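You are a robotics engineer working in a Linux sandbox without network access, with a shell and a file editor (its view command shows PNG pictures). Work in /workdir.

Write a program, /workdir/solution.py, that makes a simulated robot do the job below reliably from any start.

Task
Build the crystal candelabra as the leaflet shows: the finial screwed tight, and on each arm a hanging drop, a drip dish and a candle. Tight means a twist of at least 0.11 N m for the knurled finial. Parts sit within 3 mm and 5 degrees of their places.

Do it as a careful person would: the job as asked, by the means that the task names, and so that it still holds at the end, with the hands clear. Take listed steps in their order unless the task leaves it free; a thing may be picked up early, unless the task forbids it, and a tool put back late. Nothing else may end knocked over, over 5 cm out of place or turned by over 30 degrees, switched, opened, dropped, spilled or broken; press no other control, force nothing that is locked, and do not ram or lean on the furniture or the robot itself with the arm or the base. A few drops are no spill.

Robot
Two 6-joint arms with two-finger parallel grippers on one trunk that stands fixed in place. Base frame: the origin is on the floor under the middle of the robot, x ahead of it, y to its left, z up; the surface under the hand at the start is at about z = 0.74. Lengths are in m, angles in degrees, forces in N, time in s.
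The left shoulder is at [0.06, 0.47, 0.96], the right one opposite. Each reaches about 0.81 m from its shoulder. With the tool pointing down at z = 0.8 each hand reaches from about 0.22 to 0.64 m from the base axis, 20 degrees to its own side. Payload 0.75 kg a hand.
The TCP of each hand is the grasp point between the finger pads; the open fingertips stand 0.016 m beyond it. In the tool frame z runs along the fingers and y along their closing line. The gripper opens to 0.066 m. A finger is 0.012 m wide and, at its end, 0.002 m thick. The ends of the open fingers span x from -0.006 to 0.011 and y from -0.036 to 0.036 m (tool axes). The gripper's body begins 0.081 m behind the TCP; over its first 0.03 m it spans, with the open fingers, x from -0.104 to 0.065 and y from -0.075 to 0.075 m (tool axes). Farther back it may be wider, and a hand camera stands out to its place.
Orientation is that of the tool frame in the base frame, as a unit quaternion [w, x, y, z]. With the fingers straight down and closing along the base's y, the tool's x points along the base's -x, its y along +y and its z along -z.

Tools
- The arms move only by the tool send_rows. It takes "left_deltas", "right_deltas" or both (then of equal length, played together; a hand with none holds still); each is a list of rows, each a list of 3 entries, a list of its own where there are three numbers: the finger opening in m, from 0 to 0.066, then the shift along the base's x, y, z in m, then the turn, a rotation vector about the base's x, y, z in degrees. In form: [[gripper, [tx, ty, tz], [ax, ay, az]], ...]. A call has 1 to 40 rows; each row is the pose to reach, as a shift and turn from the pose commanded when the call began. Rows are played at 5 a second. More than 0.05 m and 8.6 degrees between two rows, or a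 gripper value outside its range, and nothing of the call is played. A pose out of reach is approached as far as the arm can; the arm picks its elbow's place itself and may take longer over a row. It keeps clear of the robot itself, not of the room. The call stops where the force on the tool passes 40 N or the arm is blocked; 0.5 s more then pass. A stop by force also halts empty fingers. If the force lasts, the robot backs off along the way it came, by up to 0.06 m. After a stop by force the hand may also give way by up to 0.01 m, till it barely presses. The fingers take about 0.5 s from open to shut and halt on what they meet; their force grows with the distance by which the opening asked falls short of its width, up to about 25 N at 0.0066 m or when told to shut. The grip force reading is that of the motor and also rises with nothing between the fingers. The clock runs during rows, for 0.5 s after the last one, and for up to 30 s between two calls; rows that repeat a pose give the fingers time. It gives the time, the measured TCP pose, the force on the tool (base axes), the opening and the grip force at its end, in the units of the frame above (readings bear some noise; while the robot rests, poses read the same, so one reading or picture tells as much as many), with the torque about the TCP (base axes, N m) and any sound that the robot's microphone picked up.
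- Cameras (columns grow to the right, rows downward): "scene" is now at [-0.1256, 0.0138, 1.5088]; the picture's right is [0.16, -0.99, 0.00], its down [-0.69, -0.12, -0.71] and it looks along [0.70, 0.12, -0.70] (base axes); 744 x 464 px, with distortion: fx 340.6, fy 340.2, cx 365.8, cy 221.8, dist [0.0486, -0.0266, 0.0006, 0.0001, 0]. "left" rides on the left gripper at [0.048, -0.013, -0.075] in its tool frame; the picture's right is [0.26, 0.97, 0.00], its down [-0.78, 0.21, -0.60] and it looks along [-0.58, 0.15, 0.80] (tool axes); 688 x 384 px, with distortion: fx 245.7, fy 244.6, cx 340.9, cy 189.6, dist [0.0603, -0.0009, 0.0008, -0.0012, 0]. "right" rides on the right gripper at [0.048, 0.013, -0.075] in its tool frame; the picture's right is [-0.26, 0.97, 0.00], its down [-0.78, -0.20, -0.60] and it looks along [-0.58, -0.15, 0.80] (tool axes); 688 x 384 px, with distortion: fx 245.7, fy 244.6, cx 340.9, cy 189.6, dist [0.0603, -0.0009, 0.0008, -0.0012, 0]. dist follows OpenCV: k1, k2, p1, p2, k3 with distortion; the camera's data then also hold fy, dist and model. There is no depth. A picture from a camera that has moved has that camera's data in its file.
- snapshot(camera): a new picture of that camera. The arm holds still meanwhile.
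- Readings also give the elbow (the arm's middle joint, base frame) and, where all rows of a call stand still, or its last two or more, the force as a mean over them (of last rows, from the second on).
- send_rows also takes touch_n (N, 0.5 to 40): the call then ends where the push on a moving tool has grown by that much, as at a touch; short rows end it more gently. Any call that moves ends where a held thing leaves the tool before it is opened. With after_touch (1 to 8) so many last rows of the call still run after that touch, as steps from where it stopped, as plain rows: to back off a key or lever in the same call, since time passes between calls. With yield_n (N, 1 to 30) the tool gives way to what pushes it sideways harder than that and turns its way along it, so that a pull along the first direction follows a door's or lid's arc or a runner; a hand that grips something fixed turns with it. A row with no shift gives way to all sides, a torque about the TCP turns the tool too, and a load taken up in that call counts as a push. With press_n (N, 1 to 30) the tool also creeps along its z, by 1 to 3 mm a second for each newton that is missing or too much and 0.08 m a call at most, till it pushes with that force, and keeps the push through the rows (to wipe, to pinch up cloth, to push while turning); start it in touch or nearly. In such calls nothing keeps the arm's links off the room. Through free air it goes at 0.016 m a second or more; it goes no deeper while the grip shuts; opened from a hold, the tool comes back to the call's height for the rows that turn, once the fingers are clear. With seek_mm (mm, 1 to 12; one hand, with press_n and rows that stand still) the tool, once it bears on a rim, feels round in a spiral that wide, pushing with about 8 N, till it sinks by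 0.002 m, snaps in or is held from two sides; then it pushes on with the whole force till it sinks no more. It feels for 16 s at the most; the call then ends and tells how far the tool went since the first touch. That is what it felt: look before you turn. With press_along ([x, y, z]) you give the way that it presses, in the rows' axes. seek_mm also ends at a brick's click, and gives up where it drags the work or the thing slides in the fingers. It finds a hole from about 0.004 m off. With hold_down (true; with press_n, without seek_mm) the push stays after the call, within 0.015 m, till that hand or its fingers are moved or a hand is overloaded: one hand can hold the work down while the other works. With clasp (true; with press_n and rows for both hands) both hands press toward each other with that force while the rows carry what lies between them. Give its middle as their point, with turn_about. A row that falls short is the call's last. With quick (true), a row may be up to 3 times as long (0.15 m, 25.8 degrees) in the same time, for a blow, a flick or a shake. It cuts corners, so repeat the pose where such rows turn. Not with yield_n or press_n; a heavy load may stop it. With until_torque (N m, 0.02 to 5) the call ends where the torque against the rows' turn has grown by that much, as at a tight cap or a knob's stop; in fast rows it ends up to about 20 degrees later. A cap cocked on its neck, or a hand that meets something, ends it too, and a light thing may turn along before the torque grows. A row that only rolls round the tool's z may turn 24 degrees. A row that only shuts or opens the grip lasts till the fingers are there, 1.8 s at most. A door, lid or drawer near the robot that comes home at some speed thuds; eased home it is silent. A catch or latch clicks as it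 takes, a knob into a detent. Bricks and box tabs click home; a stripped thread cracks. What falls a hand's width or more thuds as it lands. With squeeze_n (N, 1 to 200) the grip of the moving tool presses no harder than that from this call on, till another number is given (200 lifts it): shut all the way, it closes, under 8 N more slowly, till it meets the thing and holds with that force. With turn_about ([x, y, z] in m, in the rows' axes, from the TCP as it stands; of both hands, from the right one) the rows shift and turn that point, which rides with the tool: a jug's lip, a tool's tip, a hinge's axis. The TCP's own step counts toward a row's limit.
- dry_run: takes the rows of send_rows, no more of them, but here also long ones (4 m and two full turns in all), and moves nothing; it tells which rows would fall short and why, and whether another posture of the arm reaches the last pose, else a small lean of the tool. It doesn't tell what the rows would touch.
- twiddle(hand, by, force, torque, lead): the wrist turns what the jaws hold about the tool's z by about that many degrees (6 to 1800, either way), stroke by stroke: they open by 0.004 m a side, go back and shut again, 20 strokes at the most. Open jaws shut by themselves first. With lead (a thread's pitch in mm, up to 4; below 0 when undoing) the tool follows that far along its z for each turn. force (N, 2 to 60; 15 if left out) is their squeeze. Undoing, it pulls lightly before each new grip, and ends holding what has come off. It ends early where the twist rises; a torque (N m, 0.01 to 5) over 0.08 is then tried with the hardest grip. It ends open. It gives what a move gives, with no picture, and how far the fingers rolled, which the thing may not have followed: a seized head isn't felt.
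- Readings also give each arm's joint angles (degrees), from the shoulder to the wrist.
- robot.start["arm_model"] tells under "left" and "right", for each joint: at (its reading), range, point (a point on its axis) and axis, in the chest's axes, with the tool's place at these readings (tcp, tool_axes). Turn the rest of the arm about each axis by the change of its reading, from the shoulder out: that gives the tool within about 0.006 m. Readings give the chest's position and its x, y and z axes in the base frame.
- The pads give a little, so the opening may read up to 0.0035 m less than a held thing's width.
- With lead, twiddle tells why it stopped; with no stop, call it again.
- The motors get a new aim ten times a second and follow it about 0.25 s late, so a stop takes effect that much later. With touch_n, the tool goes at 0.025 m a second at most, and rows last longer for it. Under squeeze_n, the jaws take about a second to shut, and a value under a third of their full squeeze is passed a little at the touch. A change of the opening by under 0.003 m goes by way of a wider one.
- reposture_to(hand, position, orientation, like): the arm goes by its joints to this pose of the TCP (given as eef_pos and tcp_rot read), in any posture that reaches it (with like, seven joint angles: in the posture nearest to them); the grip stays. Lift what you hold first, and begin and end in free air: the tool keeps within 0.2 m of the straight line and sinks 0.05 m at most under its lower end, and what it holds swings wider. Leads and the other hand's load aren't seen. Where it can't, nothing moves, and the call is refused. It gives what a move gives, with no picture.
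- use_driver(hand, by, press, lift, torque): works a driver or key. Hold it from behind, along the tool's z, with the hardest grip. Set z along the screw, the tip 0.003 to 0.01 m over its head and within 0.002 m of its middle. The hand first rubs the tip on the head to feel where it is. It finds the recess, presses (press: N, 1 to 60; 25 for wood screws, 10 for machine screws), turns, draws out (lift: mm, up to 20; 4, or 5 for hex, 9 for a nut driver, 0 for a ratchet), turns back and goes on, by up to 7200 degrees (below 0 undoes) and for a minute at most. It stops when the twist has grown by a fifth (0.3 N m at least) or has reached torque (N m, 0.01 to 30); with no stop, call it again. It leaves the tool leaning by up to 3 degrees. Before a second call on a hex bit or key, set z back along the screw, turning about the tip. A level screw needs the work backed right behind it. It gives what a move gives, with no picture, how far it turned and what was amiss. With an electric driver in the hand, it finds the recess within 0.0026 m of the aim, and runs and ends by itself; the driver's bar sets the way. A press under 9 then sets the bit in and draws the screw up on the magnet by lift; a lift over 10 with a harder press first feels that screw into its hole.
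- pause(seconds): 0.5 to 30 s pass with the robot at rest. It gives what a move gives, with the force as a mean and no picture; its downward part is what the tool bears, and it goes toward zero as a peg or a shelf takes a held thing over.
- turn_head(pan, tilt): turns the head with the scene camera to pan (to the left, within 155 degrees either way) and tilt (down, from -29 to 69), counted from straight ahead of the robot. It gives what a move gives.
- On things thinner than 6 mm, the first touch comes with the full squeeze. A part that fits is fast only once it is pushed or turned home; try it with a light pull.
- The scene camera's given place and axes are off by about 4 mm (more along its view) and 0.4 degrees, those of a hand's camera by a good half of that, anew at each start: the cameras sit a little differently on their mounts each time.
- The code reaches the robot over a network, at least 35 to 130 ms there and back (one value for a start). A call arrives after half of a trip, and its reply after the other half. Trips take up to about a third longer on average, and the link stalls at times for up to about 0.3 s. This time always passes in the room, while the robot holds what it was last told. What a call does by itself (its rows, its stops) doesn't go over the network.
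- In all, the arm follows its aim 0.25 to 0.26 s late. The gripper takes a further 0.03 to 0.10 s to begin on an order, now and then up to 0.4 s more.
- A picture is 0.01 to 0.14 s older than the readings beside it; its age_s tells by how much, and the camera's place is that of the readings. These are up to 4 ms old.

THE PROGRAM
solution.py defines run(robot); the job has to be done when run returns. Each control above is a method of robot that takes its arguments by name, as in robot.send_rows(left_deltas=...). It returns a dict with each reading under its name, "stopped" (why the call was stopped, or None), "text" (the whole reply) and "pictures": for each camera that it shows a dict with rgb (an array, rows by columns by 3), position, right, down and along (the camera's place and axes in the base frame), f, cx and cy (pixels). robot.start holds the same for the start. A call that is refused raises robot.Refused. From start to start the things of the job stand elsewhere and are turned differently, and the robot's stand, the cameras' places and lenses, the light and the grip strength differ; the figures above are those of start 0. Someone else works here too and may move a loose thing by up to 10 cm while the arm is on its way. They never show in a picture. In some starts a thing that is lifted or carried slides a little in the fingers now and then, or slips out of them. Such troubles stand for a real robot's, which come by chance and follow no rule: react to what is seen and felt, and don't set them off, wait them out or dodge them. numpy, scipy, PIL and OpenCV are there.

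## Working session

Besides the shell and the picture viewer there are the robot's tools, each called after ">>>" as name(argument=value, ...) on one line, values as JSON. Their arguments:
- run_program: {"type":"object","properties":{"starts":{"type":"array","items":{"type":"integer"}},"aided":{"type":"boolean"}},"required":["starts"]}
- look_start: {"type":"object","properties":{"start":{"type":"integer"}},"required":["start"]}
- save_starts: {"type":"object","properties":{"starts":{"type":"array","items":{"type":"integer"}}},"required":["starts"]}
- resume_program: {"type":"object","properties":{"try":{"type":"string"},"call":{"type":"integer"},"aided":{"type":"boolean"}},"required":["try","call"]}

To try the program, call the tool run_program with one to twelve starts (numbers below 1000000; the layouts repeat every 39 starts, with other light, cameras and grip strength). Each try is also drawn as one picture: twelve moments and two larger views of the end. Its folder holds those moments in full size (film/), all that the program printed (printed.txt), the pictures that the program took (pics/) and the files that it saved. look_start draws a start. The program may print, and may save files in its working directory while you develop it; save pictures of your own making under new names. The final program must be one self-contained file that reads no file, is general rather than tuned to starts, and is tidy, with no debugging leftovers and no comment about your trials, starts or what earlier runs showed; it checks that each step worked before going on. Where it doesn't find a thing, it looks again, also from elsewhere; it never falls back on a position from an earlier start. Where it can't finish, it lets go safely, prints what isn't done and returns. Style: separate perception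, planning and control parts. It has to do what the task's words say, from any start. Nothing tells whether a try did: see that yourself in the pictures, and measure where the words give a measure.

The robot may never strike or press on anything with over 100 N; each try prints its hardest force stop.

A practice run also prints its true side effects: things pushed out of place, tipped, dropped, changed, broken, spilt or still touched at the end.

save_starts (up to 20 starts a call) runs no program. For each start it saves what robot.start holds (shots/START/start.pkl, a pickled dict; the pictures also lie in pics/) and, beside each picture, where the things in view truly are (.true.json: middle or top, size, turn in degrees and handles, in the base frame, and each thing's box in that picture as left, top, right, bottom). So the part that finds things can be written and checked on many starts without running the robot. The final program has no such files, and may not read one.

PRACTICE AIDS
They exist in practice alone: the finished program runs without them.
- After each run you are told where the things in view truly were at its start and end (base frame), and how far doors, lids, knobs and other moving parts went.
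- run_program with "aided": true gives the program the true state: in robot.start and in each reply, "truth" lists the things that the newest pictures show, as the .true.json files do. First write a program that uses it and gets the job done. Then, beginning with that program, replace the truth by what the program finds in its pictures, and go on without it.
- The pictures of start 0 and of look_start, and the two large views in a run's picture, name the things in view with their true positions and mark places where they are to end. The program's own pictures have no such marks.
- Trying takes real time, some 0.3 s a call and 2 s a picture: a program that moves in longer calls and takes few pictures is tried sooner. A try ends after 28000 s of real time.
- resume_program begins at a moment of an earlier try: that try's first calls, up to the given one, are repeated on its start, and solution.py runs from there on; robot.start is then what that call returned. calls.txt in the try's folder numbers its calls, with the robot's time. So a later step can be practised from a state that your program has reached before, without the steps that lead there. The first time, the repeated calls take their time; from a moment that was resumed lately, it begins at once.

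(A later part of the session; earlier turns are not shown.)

```bash
cd /workdir; cat src/70_skills.py | sed -n 300,530p; cat src/80_job.py
```

```text
        seat.mendings += 1
        hand, _ = self.seize(self.planner.mendings(seat))
        placing, seat.part = Placing(seat.part, seat, hand.limb.frame), None
        self.work_in(hand, placing, removable)

    def work_in(self, hand, placing, removable):
        """Seats the held part under the eye of the other hand. If that fails, a removable part is taken back out."""
        try:
            if self.go_and_see(self.other(hand), self.planner.side_views(hand.limb, placing)):
                placing.witness = self.other(hand)
            self.watch(hand, placing)
            if not placing.entered and removable:
                self.enter(hand, placing)
            if placing.body.kind is not FINIAL:
                self.insert(hand, placing)
        except Setback:
            placing.seat.penalty += 0.5
            if hand.load is None:
                raise
            if removable:
                self.withdraw(hand, placing)
                raise
        self.leave(hand, placing)

    def leave(self, hand, placing):
        """Lets go of a part on its seat, and looks at it."""
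        body, seat, kind = placing.body, placing.seat, placing.body.kind
        short = max(-placing.offset @ way_in(kind) - 0.001, 0)
        self.world.attach(body, seat.base)
        self.world.place(body, seat.rest @ pose(-short * way_in(kind)), SEATED[kind], TIPS[kind] * (kind is DROP))
        seat.part, body.misses = body, 0
        self.unburden(seat.base)
        self.let_go(hand, min(hand.width + SPARE, WIDE_OPEN))
        seat.done = evident(body, self.look(hand, body, witness=placing.witness), 1) and seat.filled

    def unburden(self, base):
        """An arm that is no longer pushed falls back to its rest."""
        if base.kind is ARM:
            self.world.place(base, min([socket @ DROOP for socket in SOCKETS], key=lambda rest: length(rest - base.local)), AT_REST)

    def watch(self, hand, placing, pushing=False):
        """A look at the held part and its seat."""
        self.check_load(hand, placing.witness, placing.seat.base if pushing else None)
        if placing.seat.base.root.misses > 1:
            raise Setback("the stand is no longer where it was")
        if placing.body.misses > 3:
            raise Setback(f"the {placing.body.kind.name} does not show in the fingers")

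    def withdraw(self, hand, placing):
        """Takes the held part back along its way in, and looks anew how it lies in the fingers."""
        kind = placing.body.kind
        if kind is DROP:
            self.back_off(hand, (WAYS_IN[kind][0, 2] - placing.offset[2]) * Z)
        self.back_off(hand, -placing.way * max(placing.depth + WAITING, 0))
        self.unburden(placing.seat.base)
        placing.body.sure = False
        self.check_load(hand, placing.witness)

    def enter(self, hand, placing):
        """Sets the part's leading end on its opening with a light push, and circles until it has slipped in."""
        kind, drift = placing.body.kind, np.zeros(3)
        for attempt in range(5):
            if placing.depth > -HOVER / 2:
                hand.slide(shifted(hand.limb.frame, -(max(placing.depth, 0.002) + HOVER) * placing.way))
                self.unburden(placing.seat.base)
            hand.slide(placing.tool(short_of(kind, HOVER)))
            self.watch(hand, placing)
            if length(placing.aside) > 0.002:
                hand.slide(placing.tool(short_of(kind, HOVER)))
            past = 0.0025 * (kind is DROP) + 0.0005 * attempt
            descent = [placing.tool(short_of(kind, gap)) for gap in np.linspace(HOVER, -past, 4)[1:]]
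            radii = np.r_[0, np.linspace(0.6, 2.8 + 0.4 * attempt, 31), 1.5, 0] * MM
            tools = descent + list(shifted(descent[-1], spiral(placing.way, radii) - drift))
            forces = FEELS[kind] * np.r_[0, 0, 0, np.linspace(0.75, 1.25, 32), 1.5, 1.75] * (1 + attempt / 8)
            hand.press(tools, placing.tip, np.outer(forces, placing.way))
            self.watch(hand, placing, True)
            if placing.entered:
                return
            drift = np.clip(drift + 0.6 * placing.aside, -0.003, 0.003)
        raise Setback(f"the {kind.name} does not find its opening")

    def insert(self, hand, placing):
        """Works the part in stride by stride, circling a little so that it does not jam, and pushes it onto its seat."""
        kind, stalls = placing.body.kind, 0
        full = length(np.subtract(*WAYS_IN[kind]))
        while True:
            start = min(placing.depth, full - 0.002)
            goal = full if full - start < 1.3 * STRIDES[kind] else start + STRIDES[kind]
            depths = np.linspace(start, goal, 10 + int((goal - start) / 0.006) + 9 * stalls)
            tools = np.array([placing.tool(short_of(kind, -depth)) for depth in depths])
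            radii = (1.2 + 0.6 * stalls) * MM * np.minimum(np.arange(len(depths))[::-1] / 2, 1)
            forces = np.linspace(0.75 * FEELS[kind], PUSHES[kind] if goal == full else FEELS[kind], len(depths)) * (1 + stalls / 2)
            hand.press(shifted(tools, spiral(placing.way, radii)), placing.tip, np.outer(forces, placing.way))
            self.watch(hand, placing, True)
            stalls += placing.depth < start + 0.3 * (goal - start)
            if placing.depth > full - 0.0018 or stalls > 1 and placing.depth > full - 0.005:
                break
            if stalls > 2 or length(placing.aside) > 0.009:
                raise Setback(f"the {kind.name} sticks on its way in")
        if kind is DROP:
            self.hang(hand, placing)

    def hang(self, hand, placing):
        """Lowers a drop onto its fork, against the end of the slot."""
        for attempt in range(3):
            past = 0.001 * (1 + attempt) * way_in(DROP)
            tools = [placing.tool(past + height * Z) for height in np.linspace(max(placing.offset[2], 0.002), 0, 7)]
            with suppress(Setback):
                hand.press(tools, placing.tip, (0.5 + 0.2 * attempt) * (placing.way - np.outer(np.linspace(0, 1, 7) ** 3, Z)))
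            self.watch(hand, placing, True)
            if placing.offset[0] < 0.0012 and placing.offset[2] < 0.0025 and placing.body.frame[2, 2] > 0.94:
                return
        if placing.offset[0] > 0.005 or placing.offset[2] > 0.005:
            raise Setback("the drop does not come to hang")

    def screw(self, seat):
        """Runs the finial down with a light grip, stroke by stroke, and tightens it with a hard one."""
        finial, down = seat.part, False
        choice, _ = self.approach([(choice, finial) for choice in self.planner.screwings(finial)])
        hand = self.hands[choice.limb.side]
        try:
            self.look(hand, finial)
            hand.slide(backed(choice.tool, 0.015))
            self.look(hand, finial)
            if finial.misses > 1:
                raise Setback("the finial is not on the rod")
            hand.slide(choice.tool)
            half = self.planner.roll_range(hand.limb, [finial])
            for _ in range(int(THREAD / PITCH * 1.6 * 180 / half) + 4):
                stopped = self.stroke(hand, finial, half, down)
                if down and stopped:
                    seat.local = shifted(SEATS[FINIAL], -THREAD * Z)
                    self.world.place(finial, shifted(finial.local, (seat.local - finial.local)[:3, 3] / 2), SEATED[FINIAL])
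                    return
                down = stopped
            raise Setback("the finial does not get tight")
        finally:
            seat.done = False
            self.let_go(hand, 0.045)

    def stroke(self, hand, finial, half, hard):
        """Rolls the open hand back, grips the finial and turns it on; returns whether its twist stopped the hand."""
        place = finial.parent.frame @ pose(finial.local[2, 3] * Z)
        joints = hand.limb.joints_for(place @ SCREWING.frame)[0]
        hand.follow([np.r_[joints[:5], -half * handedness(hand.side)]])
        hand.settle(pose(apply(place, SCREWING.frame[:3, 3]), aligning(hand.limb.frame[:3, 2], -place[:3, 2])
                         @ hand.limb.frame[:3, :3]), 0.0012, 0.007 * Z, Z)
        hand.grip(0, squeeze_n=200 if hard else 7)
        gripped, start = hand.limb.opening > SCREWING.width - 0.005, hand.limb.joints[5]
        stopped = hand.roll(min(2 * half, 78), 2, 0, until_torque=TORQUE) if hard else hand.roll(2 * half, 8, 2.5, until_torque=0.07)
        height = finial.local[2, 3] - PITCH * abs(hand.limb.joints[5] - start) / 360
        finial.local = pose(max(height, SEATS[FINIAL][2, 3] - THREAD) * Z)
        hand.rest()
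        hand.grip(0.045, squeeze_n=200)
        if not gripped:
            raise Setback("the fingers missed the finial")
        return stopped is not None

    def confirm(self, seat):
        """Looks from several sides whether the part sits where it belongs; one that has come off counts as loose or lost."""
        body, pictures, sights = seat.part, [], []
        for distance in (0.19, 0.17, 0.15):
            pictures += self.inspect(body.middle, distance, 2, sights, body)
            found = evident(body, pictures, 2) or not pictures
            if found and (seat.filled or len(pictures) > 3):
                break
        if not found:
            rest, search = seat.base.frame @ seat.rest, Search(self.world, pictures, [body])
            found = search.reconsider(body, [rest, *search.lookalikes(body.kind, rest)[:1]]) > 0.48
        if not found or seat.empty:
            seat.part, body.sure = None, True
            self.world.attach(body, None)
            if not found:
                self.lose(body, "has come off")
            raise Setback(f"the {body.kind.name} is not on its seat")
        return seat.filled

    def slide_stand(self, stand, goal, holds):
        """Draws the stand over the table by its stem."""
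        hand, choice = self.seize(holds)
        held, pull = hand.limb.frame, 0.5 * DRAG
        stem = apply(inverse(held), apply(stand.frame @ choice.grasp.frame, PAD))
        try:
            for _ in range(16):
                here = apply(hand.limb.frame, stem)
                rest = (goal[:3, 3] - here) * [1, 1, 0]
                step = unit(rest) * min(length(rest), 0.02)
                if length(rest) < 0.007 or pull > 1.4 * DRAG or hand.limb.opening < NECK:
                    break
                if hand.haul(shifted(held, (here + step - apply(held, stem)) * [1, 1, 0]), pull * unit(rest) + RELIEF * Z):
                    break
                pull += 5 * np.clip(0.8 - (apply(hand.limb.frame, stem) - here) @ step / (step @ step), -0.6, 1)
        finally:
            hand.rest()
            stand.local = pose(np.r_[apply(hand.limb.frame, stem)[:2], stand.local[2, 3]], stand.local[:3, :3])
            self.world.loosen(stand, spread_of([6, 6, 0.01], [0.01, 0.01, 10]))
            stand.misses, self.planner.site = 1, None
            self.let_go(hand, choice.grasp.opening)
            self.find_turn(stand, self.overview())

    def find_turn(self, stand, picture):
        view = self.world.view(picture)
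        arms = [body for body in self.world.all(ARM) if body.parent is stand]
        stand.local = stand.local @ pose(turn=about(Z, arms_turn(view, stand, arms) if arms else socket_turn([view], stand)[0]))
        self.world.loosen(stand, spread_of([2, 2, 0.01], [0.01, 0.01, 4]))
        self.world.observe([picture])
        self.cover()

    def locate(self, stand, picture):
        view = self.world.view(picture, [body for body in self.world.bodies if body.root is stand])
        stand.local, stand.misses = pose(find_stand(view)[:3, 3], stand.local[:3, :3]), 1
        self.world.loosen(stand, spread_of([8, 8, 0.01], [0.01, 0.01, 1]))
        self.find_turn(stand, picture)

    def find_stand_again(self, stand):
        """If the stand is not in its place, finds it roughly so that the arms can get clear, and then well."""
        picture, before = self.glance(), stand.local
        if stand.misses:
            self.locate(stand, picture)
            if stand.misses:
                stand.local = before
            self.locate(stand, self.overview())


# ======================================================================================================================
# The job
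# ======================================================================================================================

MISHAPS = Setback, ValueError, IndexError  # the latter two come from fits and plans that turn out empty


class Job:
    """The leaflet's steps in their order. Each move is chosen anew from what is then known, so a setback undoes little."""
    SETBACKS, MOVES = 16, 70  # allowed between two parts that get done
    MENDINGS, SLIDES = 3, 8  # allowed for one seat, and for the stand

    def __init__(self, robot):
        self.skills = Skills(robot)
        self.world, self.planner = self.skills.world, self.skills.planner
        self.known_seats, self.slides = {}, 0
        self.passes = self.relays = 0  # hand-overs since the part was taken up, and times that it was set down again
        self.site_ready = self.tight = self.checked = False

    @property
    def stand(self):
        return self.world.all(STAND)[0]

    def seats(self, kind):
        bases = [self.stand] if kind in (COLUMN, FINIAL, ARM) else [seat.part for seat in self.seats(ARM) if seat.part]
        places = SOCKETS if kind is ARM else [SEATS[kind]]
        return [seat for base in bases
                for seat in self.known_seats.setdefault((kind, base), [Seat(kind, base, place) for place in places])]

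    def undone(self):
        """How many parts of each kind are not known to sit right."""
        counts = {kind: kind.count - sum(seat.done for seat in self.seats(kind)) if self.world.all(STAND) else kind.count
                  for kind in PARTS}
        counts[FINIAL] |= not self.tight
        return {kind: count for kind, count in counts.items() if count}

    def holder(self):
        return next((hand for hand in self.skills.hands.values() if hand.load is not None), None)

    def build(self):
        least, moves, setbacks = np.inf, 0, 0
        while self.undone() or not self.checked:
            if sum(self.undone().values()) < least:
                least, moves, setbacks, self.relays = sum(self.undone().values()), 0, 0, 0
            if moves == self.MOVES or setbacks == self.SETBACKS:
                raise Setback("the next step failed too often")
            moves += 1
            try:
                self.take_stock()
                self.move()
            except MISHAPS as setback:
                print(f"Trying again, as {setback}.")
                setbacks += 1
                for hand in self.skills.hands.values():
                    hand.troubles += 1

    def take_stock(self):
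        """Notices parts that have left a hand or a seat and things that were moved, and looks for lost ones."""
        for hand in self.skills.hands.values():
            if hand.load is not None and hand.limb.opening < hand.width - 0.002:
                self.skills.check_load(hand)
        if self.stand.misses:
            before = self.stand.frame
            self.skills.find_stand_again(self.stand)
            if length((self.stand.frame - before)[:3, 3]) > 0.006:
                self.planner.site, self.site_ready = None, False
        for body in self.planner.loose(*PARTS):
            if body.misses > 1:
                self.skills.forget(body)
        if self.skills.lost_at and self.holder() is None:
            self.skills.hunt([])
        if self.planner.site is None:
            self.planner.site = self.planner.stand_goal(self.stand, self.undone())

    def move(self):
        if not self.site_ready:
            self.prepare_site()
        elif self.undone():
            self.work_on(next(iter(self.undone())))
        else:
            self.check_all()

    def prepare_site(self):
        """One move toward having the stand where the hands reach all round it, with no parts lying under its arms."""
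        planner, stand = self.planner, self.stand
        if self.slides == self.SLIDES or length((planner.site - stand.frame)[:2, 3]) < 0.009:
            planner.site = stand.frame
        obstacles = planner.in_the_way(stand, planner.site) or planner.overshadowed()
        if planner.site is stand.frame and not obstacles:
            self.site_ready = True
        elif self.holder() is not None:
            self.skills.set_down(self.holder())
        elif obstacles := obstacles or planner.hindrances(lambda skip: planner.stand_leg(stand, planner.site, skip)[0], [stand]):
            self.fetch(obstacles[:1], [])
        else:
            self.slides += 1
            self.skills.slide_stand(stand, *planner.stand_leg(stand, planner.site)[1:])

    def work_on(self, kind):
        """One move toward getting a kind of part mounted."""
        hand, free = self.holder(), [seat for seat in self.seats(kind) if seat.part is None]
        doubtful = [seat for seat in self.seats(kind) if seat.part is not None and not seat.done]
        if hand is not None and hand.load.kind is kind and free and hand.load.misses <= 3:
            self.deliver(hand, free)
        elif hand is not None:
            self.skills.set_down(hand)
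        elif doubtful:
            self.settle(doubtful[0])
        elif not free:
            self.skills.screw(self.seats(FINIAL)[0])
            self.tight = True
        elif self.planner.loose(kind):
            self.fetch(self.planner.loose(kind), free)
        else:
            self.skills.hunt([])
            if not self.planner.loose(kind):
                raise Setback(f"no loose {kind.name} was in sight")

    def fetch(self, bodies, seats):
        """Takes up one of these parts. Before that, makes sure how they lie, and clears other parts or the stand away."""
        hindrances = all(body.sure for body in bodies) and self.planner.hindering(bodies)
        if hindrances:
            bodies, seats = hindrances[-1:], []
        if not all(body.sure for body in bodies):
            return self.skills.examine(next(body for body in bodies if not body.sure))
        site = self.planner.freeing_site(self.stand, bodies, self.undone()) if self.slides < self.SLIDES else None
        if site is not None:
            self.planner.site, self.site_ready = site, False
        else:
            self.passes = 0
            self.skills.take(bodies, seats)

    def deliver(self, hand, seats):
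        """Puts the held part in, or changes the grasp on it by a hand-over or by way of the table, whichever is cheapest.
        If none of these leads anywhere, the stand has to come nearer."""
        planner, limb, body = self.planner, hand.limb, hand.load
        choices = planner.deliveries(limb, body, hand.grasp, seats)
        direct = choices[0].cost + 1.5 * hand.troubles if choices else np.inf
        passing, plan = HANDOVER_COST - 1 + 1.5 * self.passes, None
        if direct > passing + 2:
            worth = planner.worth(body.kind, seats, planner.solids(limb), 1)[planner.other(limb)]
            plan = planner.handover(limb, body, worth) if direct > passing + 1 + worth.min() or not choices else None
        passing += plan[0].cost if plan else np.inf
        places = planner.resting_places(limb, body, seats) if min(direct, passing) > RELAY_COST + 3 * self.relays else []
        relaying = places[0].cost + 2 + 3 * self.relays if places else np.inf
        if 2 * RELAY_COST < min(direct, passing, relaying) and self.relays + self.passes > 1 and self.slides < self.SLIDES:
            planner.site = planner.stand_goal(self.stand, self.undone(), may_stay=False)
            self.site_ready = planner.site is self.stand.frame
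        if not self.site_ready:
            self.relays = 0
        elif relaying < min(direct, passing):
            self.relays += 1
            self.skills.set_down(hand, places)
        elif passing < direct:
            self.passes += 1
            self.skills.pass_on(hand, *plan)
        else:
            self.checked = False
            self.skills.put(hand, choices)

    def settle(self, seat):
        """Looks again at a part that was not seen to sit right, and works it in again if need be."""
        if self.skills.confirm(seat) or seat.kind is FINIAL and not self.tight:
            seat.done = True
        elif seat.mendings == self.MENDINGS:
            print(f"A {seat.kind.name} goes in no farther; it may not sit quite right.")
            seat.done = True
        elif seat.kind is FINIAL:
            seat.mendings, seat.done, self.tight = seat.mendings + 1, True, False
        else:
            above = self.seats(PARTS[PARTS.index(seat.kind) + 1]) if seat.kind in (COLUMN, ARM, DISH) else []
            self.checked = False
            self.skills.mend(seat, not any(other.part for other in above))

    def check_all(self):
        """A last look round the candelabra; whatever does not show where it belongs gets a closer one."""
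        seats, pictures = [seat for kind in PARTS for seat in self.seats(kind)], []
        for arm in [seat.part for seat in self.seats(ARM)]:
            point = apply(arm.frame, (SEATS[DISH] + SEATS[DROP])[:3, 3] / 2)
            pictures += self.skills.inspect(point, 0.2, 2, [], *[seat.part for seat in seats if arm in (seat.base, seat.part)])
        for seat in seats:
            seat.done = evident(seat.part, pictures, 2) and (seat.filled or seat.mendings == self.MENDINGS)
        self.checked = True

    def wind_up(self):
        """Sets down what is still held, and takes both hands clear."""
        for _ in range(4):
            with suppress(*MISHAPS):
                if self.holder() is not None:
                    self.skills.set_down(self.holder())
        with suppress(*MISHAPS):
            self.skills.park(*self.skills.hands.values())


def run(robot):
    job = Job(robot)
    try:
        job.skills.hunt([job.skills.wake()])
        job.build()
        print("The candelabra is built.")
    except Exception as setback:
        print(f"Stopped, as {setback}. Not done:", ", ".join(f"{count} x {kind.name}" for kind, count in job.undone().items()))
    job.wind_up()
```

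```bash
cd /workdir; sed -n 88,270p src/40_finding.py; sed -n 50,136p src/50_planning.py; sed -n 233,312p src/30_pictures.py
```

```text
@dataclass
class Verdict:
    weight: float  # above zero if the part may well be there, and the higher the more edges it explains
    merit: float  # from 0 to 1
    fit: Fit


class Search:
    """Finds loose parts: colours in several pictures vote for cells over the table, and edges decide on the poses."""

    def __init__(self, world, pictures, without=()):
        self.world, self.views = world, [world.view(picture, without) for picture in pictures]
        self.free = [view.picture.valid.astype(np.uint8) for view in self.views]
        for view, free in zip(self.views, self.free):
            pixels = np.moveaxis(np.indices(free.shape)[::-1], 0, -1)
            free[view.picture.rays(pixels) @ view.frame[2, :3] > 0] = 0
            for screen in view.screens.values():
                self.explain(free, *screen)
            for ball in view.balls[view.balls[:, 2] > 0.02]:
                cv2.circle(free, view.picture.project(ball[:3]).astype(int).tolist(),
                           int(view.picture.focal[0] * ball[3] / ball[2]), 0, -1)

    @staticmethod
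    def explain(free, facets, materials):
        """Takes the pixels of a known thing out of the vote; parts may lie on the boards."""
        for corners in np.rint(np.clip(facets[materials != BLUE, :, :2], -3e4, 3e4)).astype(np.int32):
            cv2.fillConvexPoly(free, corners, 0)

    def votes(self, material):
        """For each cell, from -1 to 1, how well the pictures agree that it holds an unknown thing of this material."""
        total = np.zeros((len(LAYERS),) + PLAN_SHAPE + (2,), np.float32)
        for view, free in zip(self.views, self.free):
            cue = view.picture.likely(material)
            image = np.dstack([2 * cue - 1, np.ones_like(cue)]) * cv2.erode(free, np.ones((3, 3), np.uint8))[..., None]
            for layer, height in zip(total, LAYERS):
                layer += view.from_above(image, height)
        votes = total[..., 0] / (total[..., 1] + 1.2)
        if material == CREAM:  # paper and china have the same colour, but are bulky
            votes -= 5 * np.maximum(ndimage.uniform_filter(np.maximum(votes, 0), 19) - 0.12, 0)
        return votes

    def spots(self, votes, most=8):
        """The middles of the densest clusters of votes."""
        cells = np.pad(np.maximum(votes - 0.15, 0), [(0, -size % 3) for size in votes.shape])
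        density = ndimage.gaussian_filter(cells.reshape(-1, 3, cells.shape[1] // 3, 3, cells.shape[2] // 3, 3).mean((1, 3, 5)), 0.7)
        peaks = np.argwhere((density == ndimage.maximum_filter(density, 3)) & (density > 0.012))
        peaks = peaks[np.argsort(-density[tuple(peaks.T)])]
        places = np.roll(3 * peaks + 1, -1, axis=1) * CELL + (*PLAN_CORNER, LAYERS[0])
        return places[self.world.near_the_work(places)][:most]

    def rested(self, kind, frames):
        """Round parts come to lie on what is under them."""
        points = apply(frames, kind.shell)
        return shifted(frames, np.multiply.outer((self.world.floor(points) - points[..., 2]).max(-1), Z)) if kind.round else frames

    def lookalikes(self, kind, frame):
        """Other ways round in which a round part may lie where it seems to be: end for end, and upright."""
        turns, middle = np.array([frame[:3, :3] @ about(X, 180), np.eye(3)]), kind.core.mean(0)
        frames = pose(apply(frame, middle) - turns @ middle, turns)
        return [frames[0], self.rested(kind, frames[1])] if kind.round else []

    def proposals(self, kind, turns, wobble):
        """Poses near these turns that put the part's body into the votes, the best first."""
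        votes = self.votes(kind.material)
        spots, core, random = self.spots(votes), kind.core, np.random.default_rng(0)
        if not len(spots):
            return []

        def score(frames):
            points = apply(frames, core)
            cells = np.rint((points - (*PLAN_CORNER, LAYERS[0])) / CELL).astype(int)
            cells = np.clip(np.roll(cells, 1, axis=-1), 0, np.array(votes.shape) - 1)
            return np.where(points[..., 2] < TABLE - 0.002, -1, votes[tuple(np.moveaxis(cells, -1, 0))]).mean(-1)

        thickest = core[(np.linalg.norm(core - core[:, None], axis=-1) < 0.016).sum(1).argmax()]
        frames = self.rested(kind, pose(spots[:, None] - turns @ thickest, turns).reshape(-1, 4, 4))
        frames = distinct(kind, frames[np.argsort(-score(frames))[:400]], 0.012, 40)
        for size in np.geomspace(1, 0.2, 10):
            steps = random.normal(size=(len(frames), 30, 6)) * size * np.r_[[0.005] * 3, wobble]
            steps[:, 0] = 0
            spins = Rotation.from_rotvec(steps[..., 3:].reshape(-1, 3)).as_matrix().reshape(len(frames), -1, 3, 3)
            turns = spins @ frames[:, None, :3, :3]
            middles = apply(frames, kind.mesh.middle[None])
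            moved = self.rested(kind, pose(middles + steps[..., :3] - turns @ kind.mesh.middle, turns))
            frames = moved[np.arange(len(frames)), score(moved).argmax(1)]
        scores = score(frames)
        order = np.argsort(-scores)
        return list(distinct(kind, frames[order[scores[order] > -0.15]], 0.012, 10))

    def verdict(self, kind, guess, spread):
        """The fit from this guess in the nearest views, and how good it is."""
        middle = apply(guess, kind.mesh.middle)
        views = sorted(self.views, key=lambda view: length(view.frame[:3, 3] - middle) - view.picture.shows(view.pixels(middle)))
        fit = fit_model(kind, guess, spread, views[:5])
        if fit is None:
            return Verdict(-1, 0, None)
        points = apply(fit.frame, kind.shell)
        afloat = ramp(abs((points[:, 2] - self.world.floor(points)).min()), 0.003, 0.008)
        odd = afloat + kind.round * (fit.frame[2, 2] < -0.7) + 2 * ramp(fit.glass, 0.45, 0.15)
        merit = fit.support * fit.colour ** 0.7 * fit.points / (fit.points + 5) * 0.85 ** odd
        return Verdict((merit - 0.4) * fit.points ** 0.3, merit, fit)

    def ranked(self, kind, guesses):
        verdicts = [self.verdict(kind, guess, spread_of(2.5, 0.15 / kind.mesh.radius)) for guess in guesses]
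        return sorted([verdict for verdict in verdicts if verdict.weight > 0], key=lambda verdict: -verdict.weight)

    def move(self, body, fit):
        base = np.eye(4) if body.parent is None else body.parent.frame
        self.world.place(body, inverse(base) @ fit.frame, spread_of(0.01, 0.01))
        self.world.loosen(body, spread_of(2.5, 0.06 / body.kind.mesh.radius) + 4 * np.linalg.inv(
            fit.information + np.linalg.inv(spread_of(5, 5))))

    def accept(self, kind, fit, sure=False):
        if self.world.missing(kind) and not self.world.crowded(kind, fit.frame):
            body = self.world.add(kind, fit.frame, np.eye(6))
            body.sure = sure
            self.move(body, fit)
            for view, free in zip(self.views, self.free):
                if view.may_show(kind.mesh, fit.frame):
                    view.screens[body] = view.facets(kind.mesh, fit.frame)
                    self.explain(free, *view.screens[body])

    def in_holders(self, kind):
        for board in self.world.all(ARM_BOARD if kind is ARM else CANDLE_BOARD):
            for holder in HOLDERS[kind]:
                verdict = self.verdict(kind, board.frame @ holder, spread_of([2, 2, 1], 2))
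                if verdict.merit > 0.4:
                    self.accept(kind, verdict.fit, True)

    def anywhere(self, kind, attitude, enough):
        """Takes the fits that explain the most edges first, and tries again with what is left."""
        wanted = None
        while 0 < self.world.missing(kind) != wanted:
            wanted = self.world.missing(kind)
            verdicts = self.ranked(kind, self.proposals(kind, *attitude))
            verdicts += self.ranked(kind, [frame for verdict in verdicts[:4] for frame in self.lookalikes(kind, verdict.fit.frame)])
            for verdict in sorted(verdicts, key=lambda verdict: -verdict.weight):
                if verdict.merit > enough:
                    self.accept(kind, verdict.fit)

    def reconsider(self, body, guesses, margin=0.0):
        """Moves a known part to a better fit, if one of the guesses leads to one whose merit is higher by the margin.
        Returns the best merit, 0 if the part fits nowhere."""
        verdicts = self.ranked(body.kind, [body.frame, *guesses])
        if not verdicts:
            return 0
        best, body.misses = verdicts[0], 0
        clear = not margin or best.merit > max(self.verdict(body.kind, body.frame, spread_of(1, 1)).merit, 0.4) + margin
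        if clear and len(distinct(body.kind, np.array([body.frame, best.fit.frame]), 0.006, 2)) == 2:
            self.move(body, best.fit)
        return best.merit

    def reconsider_loose(self, body):
        middle = body.kind.core.mean(0)
        near = [frame for frame in self.proposals(body.kind, *body.kind.attitudes[0])
                if length(apply(frame - body.frame, middle)) < 0.03]
        return self.reconsider(body, near + self.lookalikes(body.kind, body.frame))

    def unexplained(self):
        """Spots that have the colour of a missing part."""
        materials = {kind.material for kind in PARTS if self.world.missing(kind)}
        return [spot for material in sorted(materials) for spot in self.spots(self.votes(material), 3)]

    def run(self, enough):
        for kind in HOLDERS:
            if self.world.missing(kind):
                self.in_holders(kind)
        for rarity, kind in itertools.product((0, 1), (ARM, COLUMN, DISH, FINIAL, DROP, CANDLE)):
            if rarity < len(kind.attitudes):
                self.anywhere(kind, kind.attitudes[rarity], enough + 0.08 * rarity)


def distinct(kind, frames, apart, most):
    """The frames, without those that put the part much where an earlier one does."""
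    marks = apply(frames, kind.mesh.middle + kind.mesh.radius * (np.array([Z, -Z]) if kind.round else np.r_[np.eye(3), [-X]]))
    chosen, free = [], np.ones(len(frames), bool)
    while free.any() and len(chosen) < most:
        chosen.append(free.argmax())
        free &= np.linalg.norm(marks - marks[chosen[-1]], axis=-1).max(1) > apart
    return frames[chosen]


@dataclass(eq=False)
class Seat:
    """A place for a part on the stand or on an arm."""
    kind: Kind
    base: Body
    local: np.ndarray
    part: Body = None  # what was put there
    done: bool = False  # whether it has been seen to sit right
    mendings: int = 0
    penalty: float = 0.0

    @property
    def frame(self):
        return self.base.frame @ self.local

    @property
    def rest(self):
        """Where the part lies on the base once it is let go."""
        return self.local @ DROOP if self.kind is ARM else self.local

    @property
    def misfit(self):
        """How far the part's leading end is from its place, and by how many degrees the part leans."""
        error = inverse(self.rest) @ self.part.local
        return apply(error, TIPS[self.kind]) - TIPS[self.kind], angle_between(error[:3, 2], Z)

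    @property
    def filled(self):
        offset, lean = self.misfit
        short = 0.0011 if self.kind is DROP else 0.0022  # a drop can still creep outward in its fork
        return length(offset) < 0.004 and offset @ way_in(self.kind) > -short and lean < 5

    @property
    def empty(self):
        offset, lean = self.misfit
        return length(offset) > length(WAYS_IN[self.kind][0]) + 0.006 or lean > 35


class Placing:
    """A held part on its way into a seat, as both are now believed to be."""

    def __init__(self, body, seat, tool):
        self.body, self.seat = body, seat
        self.witness = None  # the free hand, once it watches from the side
        turn = (inverse(seat.frame) @ tool @ body.local)[:3, :3]
        self.spin = pose(turn=aligning(turn[:, 2], Z) @ turn if body.kind.round else np.eye(3))

    def tool(self, offset):
        """The tool frame that puts the part at this offset from its seat."""
        return self.seat.frame @ pose(offset) @ self.spin @ inverse(self.body.local)

    @property
    def tip(self):
        """The part's leading end in the tool frame."""
        return apply(self.body.local, TIPS[self.body.kind])

    @property
    def way(self):
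        return self.seat.frame[:3, :3] @ way_in(self.body.kind)

    @property
    def offset(self):
        tip = TIPS[self.body.kind]
        return apply(inverse(self.seat.frame) @ self.body.frame, tip) - tip

    @property
    def beyond(self):
        return self.seat.frame[:3, :3] @ (self.offset - WAYS_IN[self.body.kind][0])

    @property
    def depth(self):
        """How far the leading end has gone into its opening."""
        return self.beyond @ self.way

    @property
    def aside(self):
        """How far it is off its way in; a drop's stem may pass the fork at any height."""
        return (self.beyond - self.depth * self.way) * (1, 1, 0.4 if self.body.kind is DROP else 1)

    @property
    def entered(self):
        leeway = 0.002 if self.body.kind is FINIAL else 0.003 + np.clip(self.depth - 0.003, 0, 0.005)
        return length(self.aside) < leeway and self.depth > 0.002




@dataclass
class Fit:
    frame: np.ndarray
    step: np.ndarray  # the shift of the model's middle, and the turn about it, from the first guess
    information: np.ndarray
    pull: np.ndarray  # the information vector that belongs to it
    surprise: float  # the step's squared size in units of the spread
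    points: int  # visible outline points
    support: float  # their share that lies on an edge in the picture
    colour: float  # their share that has the right colour on its inner side
    glass: float  # the share of the outline of clear glass, if it has one, that lies near an edge
    doubt: float  # how many pixels wide the search was

    @property
    def sound(self):
        return (self.support > 0.45 and self.colour > 0.55 - 0.3 * ramp(self.support, 0.68, 0.85)
                and self.surprise < 30 and self.points * self.support > min(4 * self.doubt, 40))

    @property
    def amiss(self):
        """Whether the picture speaks against the thing being there."""
        agreement = self.support * max(self.colour, ramp(self.support, 0.65, 0.9))
        return self.points > 25 and agreement < 0.3 or self.points > 80 and self.support < 0.45

    @property
    def testimony(self):
        """1 if the picture clearly shows the thing there, -1 if it ought to and does not, and otherwise 0."""
        if self.sound and self.glass > 0.3:
            return 1
        return -int(self.points > 25 and (self.support < 0.65 or self.glass < 0.2))


def fit_model(kind, guess, spread, views, key=None):
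    """Moves a model from the guess, within the spread (a 6 x 6 covariance), onto the edges in the views."""
    mesh, middle = kind.mesh, apply(guess, kind.mesh.middle)
    moved = lambda step: shifted(turned_about(guess, rotation(step[3:]), middle), step[:3])
    lines = [(view, view.outline(mesh, guess, key)) for view in views if view.may_show(mesh, guess)]
    lines = [(view, line) for view, line in lines if len(line) >= 8]
    if not lines:
        return None
    flows = [view.flow(apply(guess, line.points), middle) for view, line in lines]
    doubt = max(np.sqrt(np.einsum("nai,ij,naj->n", flow, spread, flow).mean()) for flow in flows)
    step, prior = np.zeros(6), np.linalg.inv(spread)
    if doubt > 3:
        def score(steps):
            return sum(view.likeness(line, line.pixels + (steps @ flow.reshape(-1, 6).T).reshape(len(steps), -1, 2))
                       for (view, line), flow in zip(lines, flows)) / sum(len(line) for _, line in lines)
        step = best_sample(score, step, np.linalg.cholesky(spread))
    for turn, reach in enumerate((6, 4, 3, 2.5, 2, 2) if doubt > 1.5 else (3.5, 2.5, 2)):
        frame = moved(step)
        if turn in (0, 2) and doubt > 1.5:
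            lines = [(view, view.outline(mesh, frame, key)) for view, _ in lines]
            lines = [(view, line) for view, line in lines if len(line)]
        information, slope, hits, colours, glints = np.zeros((6, 6)), np.zeros(6), [], [], []
        for view, line in lines:
            points = apply(frame, line.points)
            line.pixels = view.pixels(points)
            coarse = np.clip(0.095 / np.median(apply(view.to_camera, points)[:, 2]), 1, 2)  # near edges show the model's faults
            offsets, clear = view.edges_near(line, reach * coarse)
            rows = np.einsum("na,nai->ni", line.normals, view.flow(points, middle + step[:3]))
            weights = clear / (1 + (offsets / (0.45 * reach * coarse)) ** 2) ** 2 * min(1.0, 150 / len(line)) / coarse ** 2
            information += rows.T @ (rows * weights[:, None])
            slope += rows.T @ (weights * offsets)
            hits.append(((np.abs(offsets) < 1.2 * coarse) & (clear > 0.25))[line.material != GLASS])
            glints += list((clear / GLASS_WEIGHT * (np.abs(offsets) < 2 * coarse))[line.material == GLASS])
            for material in set(line.material) & {BRASS, PINK, CREAM}:
                inner = (line.pixels - 1.5 * line.normals)[None, line.material == material]
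                colours.append(sample(view.picture.cues[material], inner)[0] > 0.3)
        if kind.round:
            spinless = np.eye(6) - np.outer(*[np.r_[0, 0, 0, frame[:3, 2]]] * 2)
            information, slope = spinless @ information @ spinless, spinless @ slope
        pull = slope + information @ step
        step = np.linalg.solve(information + prior, pull)
    hits = np.concatenate(hits or [[]])
    if len(hits) < 8:
        return None
    return Fit(moved(step), step, information, pull, step @ prior @ step, len(hits), hits.mean(),
               np.concatenate(colours).mean() if colours else 1.0, np.mean(glints) if len(glints) > 15 else 1.0, doubt)
```

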